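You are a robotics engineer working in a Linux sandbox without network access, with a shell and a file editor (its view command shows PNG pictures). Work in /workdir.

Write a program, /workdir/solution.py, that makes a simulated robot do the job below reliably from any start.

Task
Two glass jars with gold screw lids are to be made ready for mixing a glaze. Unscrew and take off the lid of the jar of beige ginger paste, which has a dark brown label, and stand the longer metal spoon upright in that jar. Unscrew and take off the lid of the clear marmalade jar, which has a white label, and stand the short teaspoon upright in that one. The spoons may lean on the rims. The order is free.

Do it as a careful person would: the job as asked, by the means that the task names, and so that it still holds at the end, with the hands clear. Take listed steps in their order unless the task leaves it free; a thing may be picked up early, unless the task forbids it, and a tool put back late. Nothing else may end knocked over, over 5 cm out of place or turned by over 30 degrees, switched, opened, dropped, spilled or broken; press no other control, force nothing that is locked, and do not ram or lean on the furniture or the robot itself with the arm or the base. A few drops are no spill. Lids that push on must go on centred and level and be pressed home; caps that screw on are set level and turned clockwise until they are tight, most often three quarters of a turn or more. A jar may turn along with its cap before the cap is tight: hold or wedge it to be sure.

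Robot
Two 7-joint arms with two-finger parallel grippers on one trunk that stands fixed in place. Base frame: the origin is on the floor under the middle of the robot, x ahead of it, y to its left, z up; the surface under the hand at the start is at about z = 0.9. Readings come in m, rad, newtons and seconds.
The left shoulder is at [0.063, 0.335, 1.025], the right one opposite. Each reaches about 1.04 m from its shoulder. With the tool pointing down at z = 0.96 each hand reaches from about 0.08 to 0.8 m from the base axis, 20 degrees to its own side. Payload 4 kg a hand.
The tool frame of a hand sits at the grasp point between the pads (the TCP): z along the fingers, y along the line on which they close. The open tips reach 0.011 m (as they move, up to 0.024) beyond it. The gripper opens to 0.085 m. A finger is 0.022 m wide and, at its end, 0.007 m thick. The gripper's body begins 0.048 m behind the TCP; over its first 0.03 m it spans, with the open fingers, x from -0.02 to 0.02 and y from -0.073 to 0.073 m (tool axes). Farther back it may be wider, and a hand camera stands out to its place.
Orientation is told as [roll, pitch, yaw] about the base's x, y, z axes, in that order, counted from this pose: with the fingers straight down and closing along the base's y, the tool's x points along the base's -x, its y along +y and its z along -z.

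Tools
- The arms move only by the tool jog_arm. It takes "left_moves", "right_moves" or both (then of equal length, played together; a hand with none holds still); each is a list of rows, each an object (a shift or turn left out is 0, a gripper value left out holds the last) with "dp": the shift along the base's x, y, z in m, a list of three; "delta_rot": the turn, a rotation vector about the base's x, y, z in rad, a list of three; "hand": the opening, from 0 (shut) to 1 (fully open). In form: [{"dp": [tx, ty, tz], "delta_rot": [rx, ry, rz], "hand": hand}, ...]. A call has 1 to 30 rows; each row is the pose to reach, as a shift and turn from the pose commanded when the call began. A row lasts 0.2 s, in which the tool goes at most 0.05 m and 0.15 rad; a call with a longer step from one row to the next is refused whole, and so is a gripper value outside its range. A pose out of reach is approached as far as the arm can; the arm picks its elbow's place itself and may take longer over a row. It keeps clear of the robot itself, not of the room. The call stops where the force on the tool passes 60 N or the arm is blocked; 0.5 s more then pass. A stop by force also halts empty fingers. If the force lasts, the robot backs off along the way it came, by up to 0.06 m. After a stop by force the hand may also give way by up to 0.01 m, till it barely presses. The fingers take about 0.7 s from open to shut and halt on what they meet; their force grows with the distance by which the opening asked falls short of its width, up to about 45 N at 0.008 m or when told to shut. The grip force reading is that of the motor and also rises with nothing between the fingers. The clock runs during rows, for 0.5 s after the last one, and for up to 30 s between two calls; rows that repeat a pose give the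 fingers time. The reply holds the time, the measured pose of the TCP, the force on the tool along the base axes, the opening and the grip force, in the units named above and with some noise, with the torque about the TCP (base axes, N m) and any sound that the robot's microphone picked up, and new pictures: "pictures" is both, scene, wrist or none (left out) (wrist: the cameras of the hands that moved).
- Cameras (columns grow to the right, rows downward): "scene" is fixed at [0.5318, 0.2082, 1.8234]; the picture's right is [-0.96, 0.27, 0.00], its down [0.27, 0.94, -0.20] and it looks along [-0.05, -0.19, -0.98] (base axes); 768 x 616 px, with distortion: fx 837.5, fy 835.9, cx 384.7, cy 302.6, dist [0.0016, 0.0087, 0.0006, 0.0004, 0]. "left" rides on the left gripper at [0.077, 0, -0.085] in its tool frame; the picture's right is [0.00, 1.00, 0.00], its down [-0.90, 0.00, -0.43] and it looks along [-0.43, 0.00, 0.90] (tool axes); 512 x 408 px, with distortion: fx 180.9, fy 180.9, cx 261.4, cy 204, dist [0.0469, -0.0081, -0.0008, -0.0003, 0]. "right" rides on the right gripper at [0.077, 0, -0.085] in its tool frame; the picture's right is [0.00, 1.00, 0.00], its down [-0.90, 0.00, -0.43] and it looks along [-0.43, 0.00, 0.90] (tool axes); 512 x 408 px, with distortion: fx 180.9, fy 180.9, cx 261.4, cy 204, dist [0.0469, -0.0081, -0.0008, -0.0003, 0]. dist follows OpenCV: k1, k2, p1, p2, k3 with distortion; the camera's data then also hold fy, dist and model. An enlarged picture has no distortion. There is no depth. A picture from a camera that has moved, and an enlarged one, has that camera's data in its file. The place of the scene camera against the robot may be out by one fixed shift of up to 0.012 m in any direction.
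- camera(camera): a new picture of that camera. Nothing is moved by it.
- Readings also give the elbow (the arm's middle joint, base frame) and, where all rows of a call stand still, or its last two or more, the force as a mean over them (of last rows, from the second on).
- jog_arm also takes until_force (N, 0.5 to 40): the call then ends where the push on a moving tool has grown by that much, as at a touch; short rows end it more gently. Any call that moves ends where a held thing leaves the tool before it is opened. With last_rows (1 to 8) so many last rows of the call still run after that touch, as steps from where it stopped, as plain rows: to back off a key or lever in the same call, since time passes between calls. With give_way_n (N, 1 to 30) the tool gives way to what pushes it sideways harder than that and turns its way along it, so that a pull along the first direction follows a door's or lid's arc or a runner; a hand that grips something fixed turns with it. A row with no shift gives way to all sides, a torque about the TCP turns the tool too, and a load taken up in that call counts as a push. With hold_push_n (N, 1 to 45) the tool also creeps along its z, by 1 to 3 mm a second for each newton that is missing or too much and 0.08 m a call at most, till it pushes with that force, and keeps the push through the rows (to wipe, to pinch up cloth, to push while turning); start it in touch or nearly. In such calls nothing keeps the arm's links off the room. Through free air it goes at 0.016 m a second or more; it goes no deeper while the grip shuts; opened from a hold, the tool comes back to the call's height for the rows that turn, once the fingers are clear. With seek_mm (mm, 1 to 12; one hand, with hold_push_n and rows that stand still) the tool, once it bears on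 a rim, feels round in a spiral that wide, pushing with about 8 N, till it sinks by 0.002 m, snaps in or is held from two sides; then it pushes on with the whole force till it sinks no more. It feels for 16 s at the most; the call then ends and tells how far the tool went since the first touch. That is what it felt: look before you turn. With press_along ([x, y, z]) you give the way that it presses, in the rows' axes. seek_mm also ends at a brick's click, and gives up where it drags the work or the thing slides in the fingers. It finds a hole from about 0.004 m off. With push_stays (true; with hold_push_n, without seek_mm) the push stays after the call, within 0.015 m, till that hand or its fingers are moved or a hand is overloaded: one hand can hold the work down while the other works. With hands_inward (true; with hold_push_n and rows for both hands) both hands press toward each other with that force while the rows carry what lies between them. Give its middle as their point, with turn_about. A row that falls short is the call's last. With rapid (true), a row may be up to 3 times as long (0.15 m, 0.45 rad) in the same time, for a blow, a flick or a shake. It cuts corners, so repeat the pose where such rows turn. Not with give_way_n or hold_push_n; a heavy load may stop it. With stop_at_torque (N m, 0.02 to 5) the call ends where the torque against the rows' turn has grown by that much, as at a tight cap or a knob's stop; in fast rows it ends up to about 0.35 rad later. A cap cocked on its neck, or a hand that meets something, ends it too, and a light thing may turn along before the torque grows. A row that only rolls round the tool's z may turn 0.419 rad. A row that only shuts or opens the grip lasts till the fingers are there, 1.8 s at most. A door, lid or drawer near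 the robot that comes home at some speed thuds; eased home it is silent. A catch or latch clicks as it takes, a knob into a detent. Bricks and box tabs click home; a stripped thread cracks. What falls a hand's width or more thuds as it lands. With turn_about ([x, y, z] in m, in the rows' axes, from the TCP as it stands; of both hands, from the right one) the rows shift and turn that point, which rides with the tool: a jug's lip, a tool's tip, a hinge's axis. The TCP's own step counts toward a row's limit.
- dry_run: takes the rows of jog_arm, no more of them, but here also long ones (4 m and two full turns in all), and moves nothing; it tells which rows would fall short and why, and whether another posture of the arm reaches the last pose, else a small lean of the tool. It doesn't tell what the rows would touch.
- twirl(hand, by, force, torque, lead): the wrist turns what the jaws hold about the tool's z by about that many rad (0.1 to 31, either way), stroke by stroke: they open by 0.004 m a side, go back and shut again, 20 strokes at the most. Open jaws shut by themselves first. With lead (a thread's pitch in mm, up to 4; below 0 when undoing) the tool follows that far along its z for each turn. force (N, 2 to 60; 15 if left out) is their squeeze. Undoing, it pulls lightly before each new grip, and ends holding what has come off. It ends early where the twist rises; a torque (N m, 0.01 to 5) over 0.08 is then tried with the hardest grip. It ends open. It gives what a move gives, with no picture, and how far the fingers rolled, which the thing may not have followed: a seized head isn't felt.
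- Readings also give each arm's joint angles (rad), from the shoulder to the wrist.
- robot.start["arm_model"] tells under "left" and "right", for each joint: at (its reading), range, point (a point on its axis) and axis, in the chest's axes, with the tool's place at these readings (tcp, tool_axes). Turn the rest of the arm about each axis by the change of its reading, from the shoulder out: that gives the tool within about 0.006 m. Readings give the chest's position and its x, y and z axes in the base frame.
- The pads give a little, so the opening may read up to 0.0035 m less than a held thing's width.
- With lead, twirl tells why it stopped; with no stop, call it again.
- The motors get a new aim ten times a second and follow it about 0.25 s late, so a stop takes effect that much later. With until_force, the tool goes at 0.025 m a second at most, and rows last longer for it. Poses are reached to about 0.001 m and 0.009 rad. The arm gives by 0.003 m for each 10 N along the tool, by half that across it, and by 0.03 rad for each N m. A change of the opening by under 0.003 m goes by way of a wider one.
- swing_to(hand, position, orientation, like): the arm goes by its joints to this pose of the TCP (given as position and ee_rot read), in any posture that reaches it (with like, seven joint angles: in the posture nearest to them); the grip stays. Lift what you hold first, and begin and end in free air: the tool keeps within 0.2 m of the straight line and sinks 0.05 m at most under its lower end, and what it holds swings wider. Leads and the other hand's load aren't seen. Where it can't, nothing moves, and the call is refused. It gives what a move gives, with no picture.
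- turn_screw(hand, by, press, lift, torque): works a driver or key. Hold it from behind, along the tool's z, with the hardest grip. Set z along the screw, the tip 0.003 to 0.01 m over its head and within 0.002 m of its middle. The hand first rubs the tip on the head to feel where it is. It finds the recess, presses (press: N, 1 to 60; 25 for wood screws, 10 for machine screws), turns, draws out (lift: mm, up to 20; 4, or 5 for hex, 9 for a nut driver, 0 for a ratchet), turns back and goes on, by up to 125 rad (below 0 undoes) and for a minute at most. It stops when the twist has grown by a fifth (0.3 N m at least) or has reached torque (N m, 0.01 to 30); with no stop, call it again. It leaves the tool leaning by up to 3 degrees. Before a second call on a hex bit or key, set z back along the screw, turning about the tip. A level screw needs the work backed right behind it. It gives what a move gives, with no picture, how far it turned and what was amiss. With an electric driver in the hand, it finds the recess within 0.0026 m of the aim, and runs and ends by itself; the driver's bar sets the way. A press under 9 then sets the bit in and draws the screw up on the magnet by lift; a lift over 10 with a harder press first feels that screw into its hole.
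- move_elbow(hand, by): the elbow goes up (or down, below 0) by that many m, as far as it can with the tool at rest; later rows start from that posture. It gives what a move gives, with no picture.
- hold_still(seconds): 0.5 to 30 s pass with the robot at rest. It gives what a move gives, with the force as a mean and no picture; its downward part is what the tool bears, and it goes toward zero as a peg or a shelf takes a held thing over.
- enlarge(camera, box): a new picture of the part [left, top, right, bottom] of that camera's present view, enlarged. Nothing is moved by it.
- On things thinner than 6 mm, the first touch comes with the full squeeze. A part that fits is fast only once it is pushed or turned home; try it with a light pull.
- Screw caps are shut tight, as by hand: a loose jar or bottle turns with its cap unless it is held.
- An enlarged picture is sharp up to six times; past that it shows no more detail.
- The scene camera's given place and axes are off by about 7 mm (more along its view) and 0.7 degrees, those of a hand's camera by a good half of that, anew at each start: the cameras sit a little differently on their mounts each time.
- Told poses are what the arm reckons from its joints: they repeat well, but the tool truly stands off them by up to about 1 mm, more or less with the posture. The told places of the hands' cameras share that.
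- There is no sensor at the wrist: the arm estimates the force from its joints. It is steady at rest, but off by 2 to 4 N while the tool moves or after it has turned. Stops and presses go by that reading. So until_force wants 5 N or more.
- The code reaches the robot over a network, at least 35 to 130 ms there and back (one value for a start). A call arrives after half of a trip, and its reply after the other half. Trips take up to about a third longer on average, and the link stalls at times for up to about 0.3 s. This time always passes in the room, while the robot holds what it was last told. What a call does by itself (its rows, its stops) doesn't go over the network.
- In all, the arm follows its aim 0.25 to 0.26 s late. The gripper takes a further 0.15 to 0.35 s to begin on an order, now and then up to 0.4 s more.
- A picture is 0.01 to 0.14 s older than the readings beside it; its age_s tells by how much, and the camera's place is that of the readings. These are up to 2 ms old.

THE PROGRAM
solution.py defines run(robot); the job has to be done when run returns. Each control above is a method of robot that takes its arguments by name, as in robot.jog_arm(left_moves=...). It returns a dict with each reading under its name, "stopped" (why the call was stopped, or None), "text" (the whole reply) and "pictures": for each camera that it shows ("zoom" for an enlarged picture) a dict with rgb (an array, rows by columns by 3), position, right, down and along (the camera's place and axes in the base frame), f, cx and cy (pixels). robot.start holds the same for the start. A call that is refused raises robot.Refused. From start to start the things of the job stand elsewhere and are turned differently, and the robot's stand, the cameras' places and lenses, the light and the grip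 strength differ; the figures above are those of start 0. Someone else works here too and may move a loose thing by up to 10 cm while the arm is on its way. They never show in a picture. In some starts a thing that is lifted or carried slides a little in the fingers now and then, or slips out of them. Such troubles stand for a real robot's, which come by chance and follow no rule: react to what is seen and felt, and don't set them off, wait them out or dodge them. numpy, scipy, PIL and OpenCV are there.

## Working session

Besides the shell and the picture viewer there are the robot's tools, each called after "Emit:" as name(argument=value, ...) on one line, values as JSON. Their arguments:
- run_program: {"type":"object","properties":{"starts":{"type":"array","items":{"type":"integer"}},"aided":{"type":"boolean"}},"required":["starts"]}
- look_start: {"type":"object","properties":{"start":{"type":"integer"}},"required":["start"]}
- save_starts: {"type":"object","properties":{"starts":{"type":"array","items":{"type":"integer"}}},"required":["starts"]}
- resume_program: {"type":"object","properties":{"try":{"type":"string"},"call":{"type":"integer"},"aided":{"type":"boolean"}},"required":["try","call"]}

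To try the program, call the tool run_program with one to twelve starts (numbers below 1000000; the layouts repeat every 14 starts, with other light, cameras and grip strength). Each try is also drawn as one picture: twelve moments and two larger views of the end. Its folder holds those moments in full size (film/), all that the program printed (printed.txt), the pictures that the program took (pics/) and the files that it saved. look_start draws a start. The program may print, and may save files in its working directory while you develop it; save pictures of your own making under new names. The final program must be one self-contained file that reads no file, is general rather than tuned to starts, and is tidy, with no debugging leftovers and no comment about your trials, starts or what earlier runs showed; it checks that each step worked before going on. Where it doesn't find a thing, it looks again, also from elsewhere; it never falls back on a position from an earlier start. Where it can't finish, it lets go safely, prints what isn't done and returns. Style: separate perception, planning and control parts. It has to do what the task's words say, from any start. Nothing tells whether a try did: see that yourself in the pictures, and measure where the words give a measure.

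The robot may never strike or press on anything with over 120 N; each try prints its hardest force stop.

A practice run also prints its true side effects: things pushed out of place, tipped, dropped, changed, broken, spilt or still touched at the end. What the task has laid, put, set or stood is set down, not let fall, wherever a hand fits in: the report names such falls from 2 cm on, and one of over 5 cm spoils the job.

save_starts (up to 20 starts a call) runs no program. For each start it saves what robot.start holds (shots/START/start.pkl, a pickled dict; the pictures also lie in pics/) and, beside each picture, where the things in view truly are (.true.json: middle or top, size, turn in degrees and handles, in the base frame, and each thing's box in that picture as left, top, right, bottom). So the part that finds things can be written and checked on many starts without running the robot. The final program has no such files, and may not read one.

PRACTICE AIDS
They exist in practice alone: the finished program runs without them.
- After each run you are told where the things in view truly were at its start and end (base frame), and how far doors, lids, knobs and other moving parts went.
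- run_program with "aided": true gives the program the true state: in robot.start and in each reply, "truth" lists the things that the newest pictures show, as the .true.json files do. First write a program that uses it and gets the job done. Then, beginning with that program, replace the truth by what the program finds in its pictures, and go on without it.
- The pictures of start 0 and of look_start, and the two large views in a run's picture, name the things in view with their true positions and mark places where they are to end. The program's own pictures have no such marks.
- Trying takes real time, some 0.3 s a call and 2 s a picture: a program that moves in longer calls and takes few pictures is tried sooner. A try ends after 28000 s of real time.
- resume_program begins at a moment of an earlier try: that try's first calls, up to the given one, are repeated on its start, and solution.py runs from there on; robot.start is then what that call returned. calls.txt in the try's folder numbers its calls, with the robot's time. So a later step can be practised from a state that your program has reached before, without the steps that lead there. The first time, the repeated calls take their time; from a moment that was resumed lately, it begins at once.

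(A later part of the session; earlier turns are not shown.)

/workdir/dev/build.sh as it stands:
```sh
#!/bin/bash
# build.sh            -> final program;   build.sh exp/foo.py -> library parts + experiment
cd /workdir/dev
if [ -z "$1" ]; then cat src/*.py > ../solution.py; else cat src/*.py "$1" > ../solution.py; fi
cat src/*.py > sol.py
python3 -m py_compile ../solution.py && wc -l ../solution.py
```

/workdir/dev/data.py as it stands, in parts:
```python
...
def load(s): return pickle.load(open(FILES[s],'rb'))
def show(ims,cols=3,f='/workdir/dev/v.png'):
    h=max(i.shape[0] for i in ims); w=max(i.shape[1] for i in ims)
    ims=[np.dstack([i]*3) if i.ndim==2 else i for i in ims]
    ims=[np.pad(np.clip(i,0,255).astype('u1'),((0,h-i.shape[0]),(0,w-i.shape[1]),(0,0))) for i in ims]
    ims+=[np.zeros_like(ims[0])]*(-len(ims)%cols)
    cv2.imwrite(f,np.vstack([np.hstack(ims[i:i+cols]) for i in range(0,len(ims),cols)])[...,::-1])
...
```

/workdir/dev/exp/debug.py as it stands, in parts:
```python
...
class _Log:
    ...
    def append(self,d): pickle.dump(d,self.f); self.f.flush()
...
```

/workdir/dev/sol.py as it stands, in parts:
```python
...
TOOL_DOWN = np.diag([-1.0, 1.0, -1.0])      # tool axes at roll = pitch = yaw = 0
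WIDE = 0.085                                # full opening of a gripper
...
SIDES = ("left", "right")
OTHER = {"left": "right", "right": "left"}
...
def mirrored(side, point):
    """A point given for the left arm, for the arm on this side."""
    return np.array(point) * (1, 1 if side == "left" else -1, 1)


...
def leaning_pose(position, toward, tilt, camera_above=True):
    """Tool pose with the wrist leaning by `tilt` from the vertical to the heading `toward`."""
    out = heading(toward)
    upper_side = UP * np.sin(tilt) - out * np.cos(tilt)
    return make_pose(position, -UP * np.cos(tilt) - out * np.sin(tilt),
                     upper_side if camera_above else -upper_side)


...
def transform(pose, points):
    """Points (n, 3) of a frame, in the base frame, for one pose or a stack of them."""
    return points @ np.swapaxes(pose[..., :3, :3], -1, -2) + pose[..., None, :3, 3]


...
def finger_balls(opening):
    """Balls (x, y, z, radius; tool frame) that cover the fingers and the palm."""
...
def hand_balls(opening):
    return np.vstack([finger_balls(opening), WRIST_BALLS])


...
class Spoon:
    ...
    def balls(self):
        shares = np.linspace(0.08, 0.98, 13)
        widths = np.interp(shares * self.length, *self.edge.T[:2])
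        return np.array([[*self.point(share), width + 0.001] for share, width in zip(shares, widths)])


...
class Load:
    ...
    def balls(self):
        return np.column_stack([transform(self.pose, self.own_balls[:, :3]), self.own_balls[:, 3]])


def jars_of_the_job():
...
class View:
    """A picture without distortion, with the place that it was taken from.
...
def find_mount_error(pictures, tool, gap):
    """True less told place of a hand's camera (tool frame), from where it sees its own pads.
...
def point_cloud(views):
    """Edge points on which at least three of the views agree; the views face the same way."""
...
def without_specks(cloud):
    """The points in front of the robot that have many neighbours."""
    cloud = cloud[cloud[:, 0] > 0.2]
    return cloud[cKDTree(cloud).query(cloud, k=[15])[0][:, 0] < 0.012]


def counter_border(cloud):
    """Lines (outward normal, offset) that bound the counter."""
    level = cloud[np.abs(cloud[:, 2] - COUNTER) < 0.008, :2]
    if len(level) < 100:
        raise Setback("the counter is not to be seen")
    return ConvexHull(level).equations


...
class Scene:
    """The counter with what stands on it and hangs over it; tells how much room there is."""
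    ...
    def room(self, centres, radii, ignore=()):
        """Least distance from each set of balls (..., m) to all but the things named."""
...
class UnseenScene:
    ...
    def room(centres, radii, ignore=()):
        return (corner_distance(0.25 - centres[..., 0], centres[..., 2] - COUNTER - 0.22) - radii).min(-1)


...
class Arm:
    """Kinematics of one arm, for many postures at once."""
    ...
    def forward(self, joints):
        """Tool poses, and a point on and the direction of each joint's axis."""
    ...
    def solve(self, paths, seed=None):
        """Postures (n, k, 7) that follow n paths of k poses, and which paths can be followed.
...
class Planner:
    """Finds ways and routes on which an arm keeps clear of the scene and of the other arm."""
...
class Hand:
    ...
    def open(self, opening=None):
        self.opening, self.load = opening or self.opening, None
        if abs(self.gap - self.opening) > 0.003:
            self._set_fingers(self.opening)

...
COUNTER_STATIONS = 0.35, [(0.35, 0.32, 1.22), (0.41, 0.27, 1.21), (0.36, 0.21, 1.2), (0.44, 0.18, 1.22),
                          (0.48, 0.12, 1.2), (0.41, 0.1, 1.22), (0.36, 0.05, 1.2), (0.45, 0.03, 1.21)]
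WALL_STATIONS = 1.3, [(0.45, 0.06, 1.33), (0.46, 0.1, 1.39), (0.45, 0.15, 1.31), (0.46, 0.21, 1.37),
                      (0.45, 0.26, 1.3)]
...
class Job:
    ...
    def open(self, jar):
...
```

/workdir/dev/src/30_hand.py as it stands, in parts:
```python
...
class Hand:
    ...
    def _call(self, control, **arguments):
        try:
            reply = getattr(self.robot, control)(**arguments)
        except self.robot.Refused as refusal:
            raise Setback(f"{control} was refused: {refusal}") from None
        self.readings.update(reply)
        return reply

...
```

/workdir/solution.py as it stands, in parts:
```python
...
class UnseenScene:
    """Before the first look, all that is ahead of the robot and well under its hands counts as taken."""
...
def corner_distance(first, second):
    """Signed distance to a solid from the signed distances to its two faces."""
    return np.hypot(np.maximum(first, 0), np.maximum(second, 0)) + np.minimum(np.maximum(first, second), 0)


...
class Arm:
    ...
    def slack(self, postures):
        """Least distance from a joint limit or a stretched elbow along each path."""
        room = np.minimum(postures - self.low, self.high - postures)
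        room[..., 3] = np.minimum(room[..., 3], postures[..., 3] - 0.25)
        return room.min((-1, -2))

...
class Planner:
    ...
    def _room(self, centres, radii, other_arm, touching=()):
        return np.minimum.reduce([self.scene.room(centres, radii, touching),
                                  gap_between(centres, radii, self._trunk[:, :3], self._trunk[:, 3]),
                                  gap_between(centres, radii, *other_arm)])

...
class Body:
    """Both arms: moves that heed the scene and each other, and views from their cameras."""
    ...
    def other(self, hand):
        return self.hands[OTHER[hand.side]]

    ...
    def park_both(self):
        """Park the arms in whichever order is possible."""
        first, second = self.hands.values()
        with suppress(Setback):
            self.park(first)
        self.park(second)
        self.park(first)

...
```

```bash
cd /workdir/dev; cat > rebuild.py <<'E'
from data import *
from sol import *
import json,os
def rebuild(run,S):
    """views of the first survey of an unaided try"""
    out={}; arms={k:Arm(S,k) for k in SIDES}; pl=Planner(arms)
    for side in SIDES:
        fs=sorted(glob.glob(f'/workdir/runs/{run}/pics/*_{side}.json'))[1:14]; p0=S['pictures'][side]
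        R0=Rotation.from_euler('xyz',S[f'{side}_ee_rot']).as_matrix()@TOOL_DOWN
        M=np.array([p0['right'],p0['down'],p0['along']])@R0; off=R0.T@(np.array(p0['position'])-S[f'{side}_position'])
        shots=[]
        for f in fs:
            p={k:(np.array(v) if isinstance(v,list) else v) for k,v in json.load(open(f)).items()}; p['rgb']=cv2.imread(f[:-4]+'png')[...,::-1].copy()
            R=np.array([p['right'],p['down'],p['along']]).T@M; T=np.eye(4); T[:3,:3]=R; T[:3,3]=p['position']-R@off
            o=OTHER[side]; q=pl.parked[o] if side=='right' else np.array(S[f'{o}_joint angles'])
            c,r=arms[o].balls(q[None],hand_balls(WIDE)); fb=finger_balls(WIDE)
            shots.append((p,T,(np.vstack([c[0],transform(T,fb[:,:3])]),np.r_[r,fb[:,3]])))
        e=find_mount_error([s[0] for s in shots],shots[-1][1],WIDE)
        V=[View(p,p['position']+T[:3,:3]@e,b) for p,T,b in shots]; out[side]=(V[:8],V[8:])
    return out
def hmap(scene,k=4):
    h=((scene.distance==0).sum(2)*scene.VOXEL); im=cv2.applyColorMap(np.clip(h/.25*255,0,255).astype('u1'),cv2.COLORMAP_TURBO)[...,::-1].copy(); im[h==0]=0
    return cv2.resize(im[::-1,::-1],None,fx=k,fy=k,interpolation=cv2.INTER_NEAREST)
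def px(scene,x,y,k=4): return int((scene.SHAPE[1]-(y-scene.CORNER[1])/scene.VOXEL-.5)*k),int((scene.SHAPE[0]-(x-scene.CORNER[0])/scene.VOXEL-.5)*k)
if __name__=='__main__':
    S=pickle.load(open('/workdir/shots/47/start.pkl','rb')); V=rebuild('031_start47',S)
    clouds=[point_cloud(v) for s in SIDES for v in V[s]]; cloud=without_specks(np.vstack(clouds)); border=counter_border(cloud)
    J=jars_of_the_job(); J[0].place=np.array([.4,-.106,.9]); J[1].place=np.array([.542,-.012,.9])
    pickle.dump((clouds,cloud,border),open('c47.pkl','wb'))
    sc=Scene(cloud,border,J); im=hmap(sc); cv2.circle(im,px(sc,.574,-.187),int(.064/.005*4),(255,255,255),1); cv2.circle(im,px(sc,.656,-.354),24,(255,255,255),1)
    show([im[:,200:],np.vstack([V['right'][0][3].rgb,V['right'][0][7].rgb])],2)
E
python3 rebuild.py
```

```text
(no output)
```

View /workdir/dev/v.png

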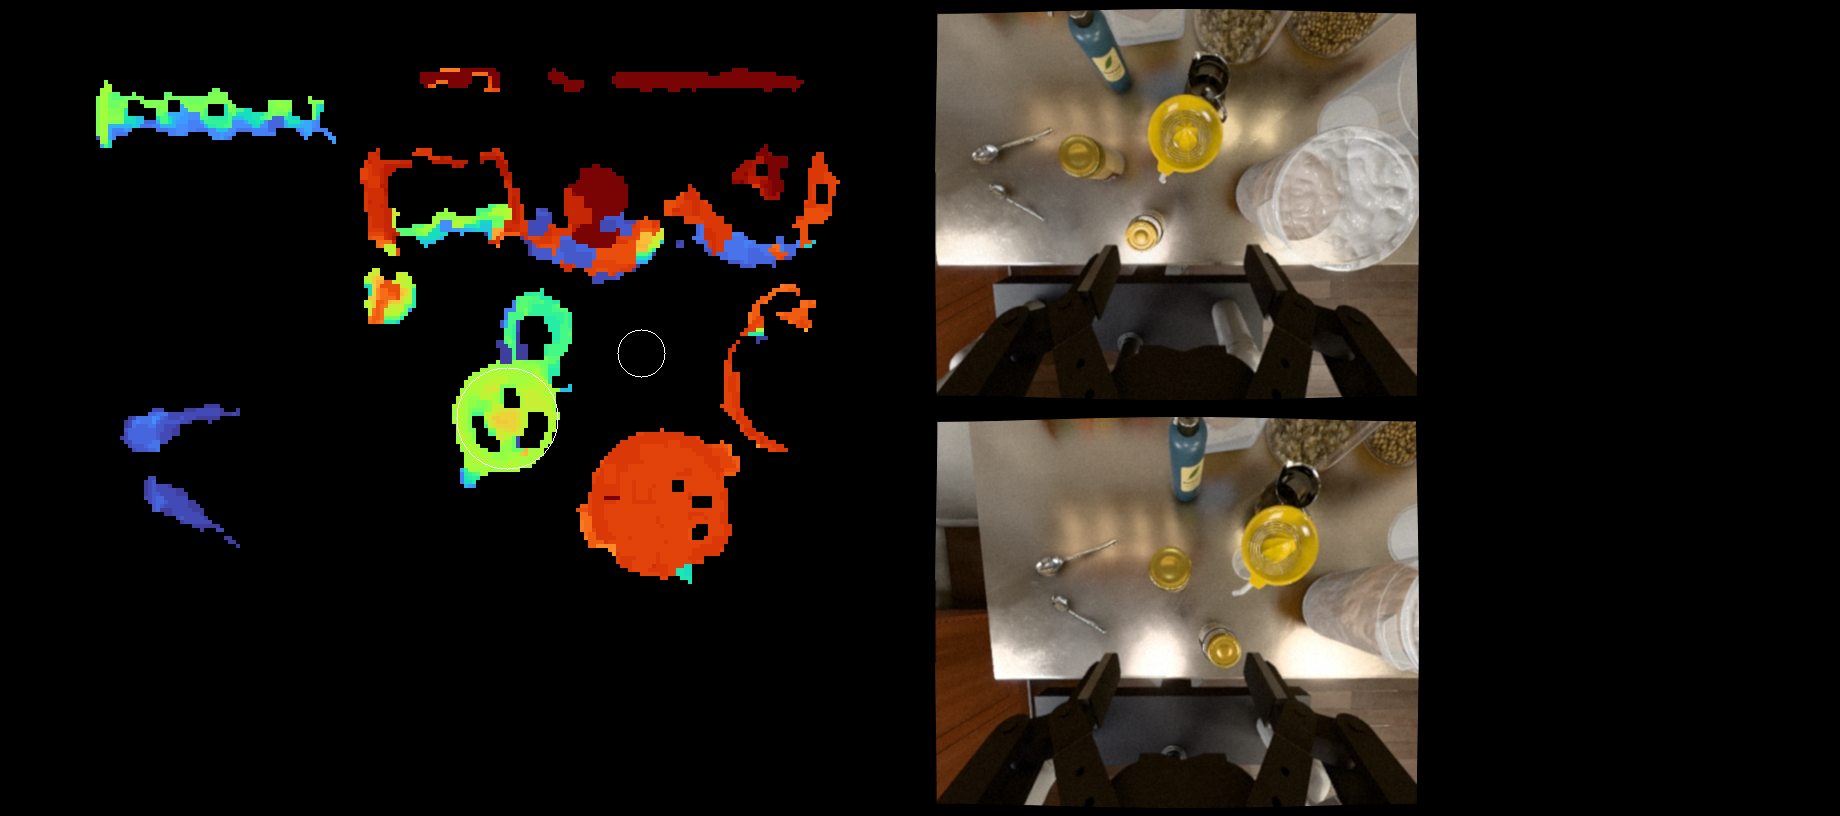

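```bash
cd /workdir/dev; cat > t47b.py <<'E'
from rebuild import *
S=pickle.load(open('/workdir/shots/47/start.pkl','rb')); clouds,cloud,border=pickle.load(open('c47.pkl','rb'))
J=jars_of_the_job(); J[0].place=np.array([.402,-.105,.9]); J[1].place=np.array([.542,-.012,.9]); J[0].closed=False
pl=Planner({k:Arm(S,k) for k in SIDES}); sc=pl.scene=Scene(cloud,border,J); arm=pl.arms['right']
q122=np.array([1.421, -0.478, -0.302, 1.358, 1.333, 1.557, 0.265]); a=np.array([0.682, 0.073, -0.105, 1.307, 0.552, 1.33, 0.637]); b=np.array([-0.155, 0.632, -0.03, 1.243, -0.208, 1.112, 0.995])
B=hand_balls(.06)
def rm(a,b,n=21): return (sc.room(*arm.balls(np.linspace(a,b,n),B))*1000).round()
print('actual',rm(a,b))
g=arm.solve(arm.forward(b[None])[0][None])[0][0,0]; print('planned goal',g); print('to planned goal',rm(a,g)); print('122 to planned',rm(q122,g,41))
print('mid of 122,g',arm.forward(((q122+g)/2)[None])[0][0,:3,3],'actual 123',arm.forward(a[None])[0][0,:3,3])
E
python3 t47b.py
```

```text
actual [126. 120. 117. 114. 114. 106.  89.  72.  54.  38.  24.  15.  10.   3.  -5.  -5.   2.  16.  25.  27.  31.]
planned goal [-0.143  0.631 -0.008  1.244 -0.223  1.114  1.005]
to planned goal [126. 120. 117. 114. 114. 105.  88.  71.  54.  38.  24.  15.  10.   3.  -6.  -5.   2.  16.  25.  27.  31.]
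122 to planned [176. 177. 177. 177. 178. 178. 179. 179. 180. 180. 181. 182. 182. 180. 167. 156. 147. 141. 138. 131. 126. 120. 117. 114. 114. 106.  89.  72.  54.  39.  24.  15.  10.
   4.  -6.  -5.   2.  16.  25.  27.  31.]
mid of 122,g [ 0.496 -0.115  1.266] actual 123 [ 0.496 -0.117  1.266]
```

```bash
cd /workdir; cat > dev/exp/probe_plain.py <<'E'
def run(robot):
    s=robot.start
    for k in ('time','right_position','right_ee_rot','right_joint angles','right_finger_gap','left_position','left_joint angles','stopped'):
        print(k, s.get(k))
    print(s['text'][:300])
E
cp dev/exp/probe_plain.py solution.py
```

```text
(no output)
```

Emit:
resume_program(try="031_start47", call=121)

```text
start 47: the program ran to its end; ended at 212 s after 0 calls; force stops 0; side effects: jam jar/cap is still touched; picture: runs/036_start47/film.png
truly, at the start (base frame, m): ginger paste jar middle [0.542, -0.012, 0.962], turned -166.0 degrees; spoon middle [0.587, 0.201, 0.909], turned 112.0 degrees; orange marmalade jar middle [0.4, -0.106, 0.951], turned 48.0 degrees; teaspoon middle [0.454, 0.204, 0.907], turned 55.0 degrees; jam jar top [0.4, -0.106, 0.904], turned 48.0 degrees; lid middle [0.4, -0.106, 0.999], turned 48.0 degrees; yellow citrus reamer middle [0.574, -0.187, 1.03], turned -90.0 degrees; batter tub lid middle [0.473, -0.385, 1.105], turned -90.0 degrees; gold jar lid middle [0.542, -0.012, 1.022], turned -166.0 degrees; juicer cup middle [0.566, -0.187, 0.961], turned -90.0 degrees; batter tub middle [0.473, -0.385, 1.003], turned -90.0 degrees; steel milk jug middle [0.669, -0.236, 0.947], turned -150.0 degrees; hand soap pump middle [0.725, -0.036, 1.091], slid to -0.0 (shut 0.0, open 0.012); front lid clip middle [0.788, -0.116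, 1.1], turned to 0.0 degrees (shut 0.0, open 110.0); hand soap bottle middle [0.733, -0.04, 0.986], turned -65.0 degrees; food box lid middle [0.852, -0.108, 1.116], turned -83.0 degrees
truly, at the end (base frame, m): ginger paste jar middle [0.542, -0.012, 0.962], turned -166.0 degrees; spoon middle [0.587, 0.201, 0.909], turned 112.0 degrees; orange marmalade jar middle [0.402, -0.105, 0.951], turned 47.0 degrees; teaspoon middle [0.454, 0.204, 0.907], turned 55.0 degrees; jam jar top [0.402, -0.105, 0.904], turned 47.0 degrees; lid middle [0.442, -0.173, 1.318], turned -76.0 degrees; batter tub lid middle [0.473, -0.385, 1.105], turned -90.0 degrees; yellow citrus reamer middle [0.574, -0.187, 1.03], turned -90.0 degrees; gold jar lid middle [0.542, -0.012, 1.022], turned -166.0 degrees; juicer cup middle [0.566, -0.187, 0.961], turned -90.0 degrees; batter tub middle [0.473, -0.385, 1.003], turned -90.0 degrees; hand soap pump middle [0.725, -0.036, 1.091], slid to -0.0 (shut 0.0, open 0.012); front lid clip middle [0.788, -0.116, 1.1], turned to 0.0 degrees (shut 0.0, open 110.0); plastic measuring beaker middle [0.841, -0.302, 1.164], turned 81.0 degrees
truly, parts that move: hand soap pump slides from 0 (shut) to 12 (open) mm: -0 at the start, -0 to -0 on the way, -0 at the end; front lid clip turns from 0 (shut) to 110 (open) degrees: 0 at the start, 0 to 0 on the way, 0 at the end; right wall cupboard door turns from 0 (shut) to 108 (open) degrees: 0 at the start, 0 to 0 on the way, 0 at the end
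time 211.5
right_position [0.4406, -0.1716, 1.3192]
right_ee_rot [0.733, 0.29, -1.21]
right_joint angles [-0.014, -0.204, -0.082, 1.442, -0.447, 1.248, 1.745]
right_finger_gap 0.0601
left_position [0.3504, 0.3499, 1.24]
left_joint angles [-0.105, -0.269, 0.009, 1.515, -0.038, 1.552, 0.11]
stopped None
time: 211.5
left_position: [0.3504, 0.3499, 1.24]
left_ee_rot: [0.002, 0.347, 3.138]
left_ft_force: [-4.5, 0.1, -1.3]
left_torque: [0.38, -1.1, -0.19]
left_finger_gap: 0.0848
left_gripper_force: 0.1
left_joint angles: [-0.105, -0.269, 0.009, 1.515, -0.038, 1.552, 0.11]
left_elbow: [-0.0521, 0.324, 1
```

Emit:
resume_program(try="031_start47", call=120)

```text
start 47: the program ran to its end; ended at 208 s after 0 calls; force stops 0; side effects: jam jar/cap is still touched; picture: runs/037_start47/film.png
truly, at the start (base frame, m): ginger paste jar middle [0.542, -0.012, 0.962], turned -166.0 degrees; spoon middle [0.587, 0.201, 0.909], turned 112.0 degrees; orange marmalade jar middle [0.4, -0.106, 0.951], turned 48.0 degrees; teaspoon middle [0.454, 0.204, 0.907], turned 55.0 degrees; jam jar top [0.4, -0.106, 0.904], turned 48.0 degrees; lid middle [0.4, -0.106, 0.999], turned 48.0 degrees; yellow citrus reamer middle [0.574, -0.187, 1.03], turned -90.0 degrees; batter tub lid middle [0.473, -0.385, 1.105], turned -90.0 degrees; gold jar lid middle [0.542, -0.012, 1.022], turned -166.0 degrees; juicer cup middle [0.566, -0.187, 0.961], turned -90.0 degrees; batter tub middle [0.473, -0.385, 1.003], turned -90.0 degrees; steel milk jug middle [0.669, -0.236, 0.947], turned -150.0 degrees; hand soap pump middle [0.725, -0.036, 1.091], slid to -0.0 (shut 0.0, open 0.012); front lid clip middle [0.788, -0.116, 1.1], turned to 0.0 degrees (shut 0.0,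 open 110.0); hand soap bottle middle [0.733, -0.04, 0.986], turned -65.0 degrees; food box lid middle [0.852, -0.108, 1.116], turned -83.0 degrees
truly, at the end (base frame, m): ginger paste jar middle [0.542, -0.012, 0.962], turned -166.0 degrees; spoon middle [0.587, 0.201, 0.909], turned 112.0 degrees; orange marmalade jar middle [0.402, -0.105, 0.951], turned 47.0 degrees; teaspoon middle [0.454, 0.204, 0.907], turned 55.0 degrees; jam jar top [0.402, -0.105, 0.904], turned 47.0 degrees; lid middle [0.402, -0.105, 1.044], turned -41.0 degrees; gold jar lid middle [0.542, -0.012, 1.022], turned -166.0 degrees; yellow citrus reamer middle [0.574, -0.187, 1.03], turned -90.0 degrees; juicer cup middle [0.566, -0.187, 0.961], turned -90.0 degrees; batter tub middle [0.473, -0.385, 1.003], turned -90.0 degrees; batter tub lid middle [0.473, -0.385, 1.105], turned -90.0 degrees; steel milk jug middle [0.669, -0.236, 0.947], turned -150.0 degrees; hand soap pump middle [0.725, -0.036, 1.091], slid to -0.0 (shut 0.0, open 0.012); hand soap bottle middle [0.733, -0.04, 0.986], turned -65.0 degrees; front lid clip middle [0.788, -0.116, 1.1], turned to 0.0 degrees (shut 0.0, open 110.0); brown sugar bag middle [0.844, -0.109, 0.992], turned -83.0 degrees
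truly, parts that move: hand soap pump slides from 0 (shut) to 12 (open) mm: -0 at the start, -0 to -0 on the way, -0 at the end; front lid clip turns from 0 (shut) to 110 (open) degrees: 0 at the start, 0 to 0 on the way, 0 at the end; right wall cupboard door turns from 0 (shut) to 108 (open) degrees: 0 at the start, 0 to 0 on the way, 0 at the end
time 207.5
right_position [0.4017, -0.1048, 1.0457]
right_ee_rot [0.002, 0.264, -0.786]
right_joint angles [0.234, 0.323, -0.225, 1.515, -0.18, 1.401, 1.944]
right_finger_gap 0.0604
left_position [0.3503, 0.35, 1.2403]
left_joint angles [-0.105, -0.271, 0.009, 1.515, -0.038, 1.552, 0.11]
stopped None
time: 207.5
left_position: [0.3503, 0.35, 1.2403]
left_ee_rot: [0.002, 0.349, 3.14]
left_ft_force: [-4.1, -0.9, -0.8]
left_torque: [0.4, -1.13, -0.21]
left_finger_gap: 0.0848
left_gripper_force: 0.1
left_joint angles: [-0.105, -0.271, 0.009, 1.515, -0.038, 1.552, 0.11]
left_elbow: [-0.0521, 0.324, 1
```

```bash
cd /workdir; python3 - <<'E'
import pickle,numpy as np
S=pickle.load(open('/workdir/shots/47/start.pkl','rb')); print(S['arm_model']['right']['range'])
E
```

```text
[[-3.05433, 3.05433], [-2.19911, 2.19911], [-3.05433, 3.05433], [0.03491, 2.53073], [-3.05433, 3.05433], [-2.04204, 2.04204], [-3.05433, 3.05433]]
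```

```bash
cd /workdir/dev; cat > exp/swings.py <<'E'


def run(robot):
    import pickle
    start=pickle.load(open('/workdir/shots/47/start.pkl','rb'))
    for k in ('arm_model','pictures','chest axes','chest position'): robot.start.setdefault(k,start[k])
    if not all(s in robot.start['pictures'] for s in SIDES): robot.start['pictures']=start['pictures']
    body=Body(robot); pl=body.planner
    class Sc:
        @staticmethod
        def room(c,r,ignore=()):
            return np.minimum(UnseenScene.room(c,r),(corner_distance(.63-c[...,0],1.39-c[...,2])-r).min(-1))
    pl.scene=Sc(); body.park_both(); rng=np.random.default_rng(1); out=[]
    def swing(hand,q):
        first=hand.joints; goal=hand.arm.forward(q[None])[0][0]; t=hand.readings['time']
        try:
            rep=hand._call('swing_to',hand=hand.side,position=list(goal[:3,3]),orientation=list(Rotation.from_matrix(goal[:3,:3]@TOOL_DOWN).as_euler('xyz')),like=list(q)); why=rep['stopped']
        except Setback as s: why=str(s)
        hand.aim=hand.pose; out.append((hand.side,first,q,hand.joints,hand.readings['time']-t,why))
    h=body.hands['right']
    for q in ([-0.014,-0.204,-0.082,1.442,-0.447,1.248,1.745],[-0.262,-0.731,0.061,1.369,-0.714,1.095,1.546]): swing(h,np.array(q))
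    for side in SIDES:
        body.park_both(); hand=body.hands[side]; other=body.other(hand).balls(); n=0
        while n<130:
            q=hand.joints; centre=q+(pl.parked[side]-q)*rng.random()*.8
            g=centre+rng.normal(size=7)*.7*rng.random()
            if np.abs(g-q)[:6].max()>.8 and np.abs(q-pl.parked[side])[:6].max()<1.3 or hand.arm.slack(g[None])<.12: continue
            if pl._room(*hand.arm.balls(np.linspace(q,g,20)[2:],hand_balls(WIDE)),other).min()<.02: continue
            swing(hand,g); n+=1
            pickle.dump(out,open('swings.pkl','wb'))
E
./build.sh exp/swings.py; cp ../solution.py exp_swings_built.py; grep -n "def _call" -A3 src/30_hand.py | head
```

```text
1866 ../solution.py
49:    def _call(self, control, **arguments):
50-        try:
51-            reply = getattr(self.robot, control)(**arguments)
52-        except self.robot.Refused as refusal:
```

Emit:
resume_program(try="031_start47", call=1, aided=true)

```text
start 47: the simulator could not run this start; take another
```

```bash
cd /workdir; cp dev/good_031_final.py solution.py; ls -lat runs | head -4; ls -la runs/038* 2>/dev/null; ps aux --sort=-%cpu | head -5 | cut -c1-200
```

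```text
total 376
drwxr-xr-x  3 agent agent 4096 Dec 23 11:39 038_start47
drwxr-xr-x 94 agent agent 4096 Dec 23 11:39 .
drwxr-xr-x  3 agent agent 4096 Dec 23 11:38 037_start47
total 132
drwxr-xr-x  3 agent agent  4096 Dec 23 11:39 .
drwxr-xr-x 94 agent agent  4096 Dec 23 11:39 ..
drwxr-xr-x  2 agent agent  4096 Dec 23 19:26 .link
-rw-r--r--  1 agent agent     0 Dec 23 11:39 printed.txt
-rw-r--r--  1 agent agent 90448 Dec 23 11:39 solution.py
-rw-r--r--  1 agent agent 27766 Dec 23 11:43 swings.pkl
USER       PID %CPU %MEM    VSZ   RSS TTY      STAT START   TIME COMMAND
root     10747  0.3  0.0      0     0 ?        I    08:12   2:34 [kdamond.0]
root         1  0.3  0.3  66372 13908 ?        S<Ll Dec22   4:10 /process_api --firecracker-init --addr 0.0.0.0:2024 --max-ws-buffer-size 32768 --block-local-connections --log-vsock-port 5002 --contro
root        43  0.0  0.0      0     0 ?        SN   Dec22   0:07 [khugepaged]
```

```bash
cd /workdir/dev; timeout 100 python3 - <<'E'
from data import *
from sol import *
O=pickle.load(open('../runs/038_start47/swings.pkl','rb')); S=pickle.load(open('/workdir/shots/47/start.pkl','rb')); A={k:Arm(S,k) for k in SIDES}
print(len(O)); D=[]
for i,(side,a,q,r,t,why) in enumerate(O):
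    c,_=A[side].balls(np.array([q,r]),hand_balls(WIDE)); dev=np.abs(q-r).max(); D.append(dev)
    if dev>.25 or why or i<2: print(i,side,q.round(2),r.round(2),f'{t:.1f}s ball {np.linalg.norm(c[0]-c[1],axis=1).max()*1000:.0f}',(why or '')[:70])
print(np.percentile(D,[25,50,75,90]))
E
grep -h "end; real" ../runs/030_*/log.txt ../runs/029_*/log.txt; free -m | head -2; stat -c '%y %n' ../runs/031_start4*/printed.txt ../runs/031_start42/solution.py | cut -c12-20,36-
```

```text
101
0 right [-0.01 -0.2  -0.08  1.44 -0.45  1.25  1.74] [ 0.03 -0.2  -0.05  1.44 -0.43  1.24  1.73] 5.4s ball 4 
1 right [-0.26 -0.73  0.06  1.37 -0.71  1.1   1.55] [ 1.7  -0.5  -0.31  1.35  1.51  1.74  0.24] 6.4s ball 410 
10 left [-0.   -0.64 -0.08  1.03  0.04  1.36  0.4 ] [ 0.68 -0.54 -0.39  1.03  0.9   1.6  -0.07] 4.1s ball 163 
36 left [ 0.57 -0.79 -0.11  1.04  0.4   1.75  0.28] [-0.56 -0.56  0.75  1.07 -0.96  2.04  1.26] 4.7s ball 291 
63 left [ 0.44 -0.84  0.56  0.74 -0.32  1.77 -0.83] [-0.01 -0.05  0.76  1.38 -0.35  1.36 -0.34] 0.0s ball 547 swing_to was refused: it found no way there; nothing moved
91 left [ 0.74 -0.8   0.07  1.21  0.42  1.74  0.22] [-0.64 -0.46  0.63  1.23 -0.82  1.99  1.35] 4.3s ball 330 
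100 left [-0.42 -0.61  0.06  1.26 -0.23  1.12 -0.71] [-1.21 -0.57  0.17  1.27 -1.04  1.47 -0.22] 3.7s ball 181 
[0.008 0.016 0.032 0.102]
924s #525 end; real 1117 cpu 242 rss 581
838s #475 end; real 1130 cpu 190 rss 575
570s #337 end; real 847 cpu 116 rss 516
891s #546 end; real 1234 cpu 246 rss 563
1165s #687 end; real 1480 cpu 324 rss 569
742s #421 end; real 970 cpu 180 rss 562
669s #396 end; real 1140 cpu 187 rss 580
977s #594 end; real 1436 cpu 327 rss 576
536s #317 end; real 978 cpu 111 rss 518
570s #320 end; real 1029 cpu 116 rss 513
641s #358 end; real 1101 cpu 124 rss 543
695s #410 end; real 1154 cpu 202 rss 562
542s #318 end; real 971 cpu 114 rss 520
1273s #770 end; real 1616 cpu 409 rss 589
               total        used        free      shared  buff/cache   available
Mem:            3984         393        3576          13         251        3591
09:42:55. ../runs/031_start42/printed.txt
09:43:47. ../runs/031_start43/printed.txt
09:44:33. ../runs/031_start44/printed.txt
09:43:34. ../runs/031_start45/printed.txt
09:44:24. ../runs/031_start46/printed.txt
09:42:09. ../runs/031_start47/printed.txt
09:42:27. ../runs/031_start48/printed.txt
09:28:50. ../runs/031_start42/solution.py
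```

```bash
cd /workdir/dev; timeout 100 python3 - <<'E'
from data import *
from sol import *
O=pickle.load(open('../runs/038_start47/swings.pkl','rb')); S=pickle.load(open('/workdir/shots/47/start.pkl','rb')); A={k:Arm(S,k) for k in SIDES}
rows=[]
for side,a,q,r,t,why in O:
    p=A[side].forward(np.array([q,r]))[1][:,3]; c,_=A[side].balls(np.array([q,r]),hand_balls(WIDE))
    mid=A[side].balls(np.array([(a+q)/2,(a+r)/2]),hand_balls(WIDE))[0]
    rows.append((p[0,0],p[1,0],q[1],np.abs(q-r).max(),np.linalg.norm(c[0]-c[1],axis=1).max(),np.linalg.norm(mid[0]-mid[1],axis=1).max()))
R=np.array(sorted(rows)); print(R[:18]); ok=R[R[:,0]>-.12]; print(len(ok),np.percentile(ok[:,3],[50,90,100]),np.percentile(ok[:,4],[50,90,100]),np.percentile(ok[:,5],[50,90,100]))
pl=Planner(A); print('parked elbow',A['left'].forward(pl.parked['left'][None])[1][0,3])
for side in SIDES:
    for tilt,st in (COUNTER_STATIONS,WALL_STATIONS):
        P=np.array([leaning_pose(mirrored(side,np.array(s)+d),np.pi,tilt) for s in st for d in (0,np.array([-.02,0,.02]))]); q=A[side].solve(P[:,None])[0][:,0]; print(side,A[side].forward(q)[1][:,3,0].min().round(3),A[side].forward(q[:2])[1][:,3,0])
E
```

```text
[[-0.22  -0.22  -0.728  0.012  0.003  0.001]
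 [-0.219  0.045 -0.838  0.791  0.547  0.297]
 [-0.212  0.092 -0.731  2.22   0.41   0.165]
 [-0.193 -0.105 -0.643  0.86   0.163  0.068]
 [-0.19  -0.129 -0.795  1.356  0.291  0.113]
 [-0.177 -0.176 -0.597  0.013  0.003  0.002]
 [-0.173 -0.173 -0.589  0.004  0.001  0.001]
 [-0.163 -0.025 -0.614  0.811  0.181  0.064]
 [-0.159 -0.159 -0.601  0.005  0.002  0.001]
 [-0.158 -0.092 -0.798  1.383  0.33   0.166]
 [-0.152 -0.152 -0.537  0.008  0.002  0.001]
 [-0.146 -0.146 -0.541  0.004  0.002  0.001]
 [-0.143 -0.144 -0.574  0.012  0.003  0.001]
 [-0.135 -0.134 -0.493  0.014  0.003  0.001]
 [-0.132 -0.133 -0.509  0.003  0.001  0.001]
 [-0.129 -0.129 -0.482  0.016  0.003  0.001]
 [-0.128 -0.127 -0.466  0.005  0.001  0.001]
 [-0.126 -0.125 -0.576  0.028  0.008  0.004]]
82 [0.016 0.062 0.196] [0.002 0.004 0.007] [0.001 0.003 0.005]
parked elbow [-0.053  0.324  1.43 ]
left -0.071 [-0.059 -0.071]
left -0.174 [0.054 0.053]
right -0.071 [-0.059 -0.071]
right -0.174 [0.054 0.053]
```

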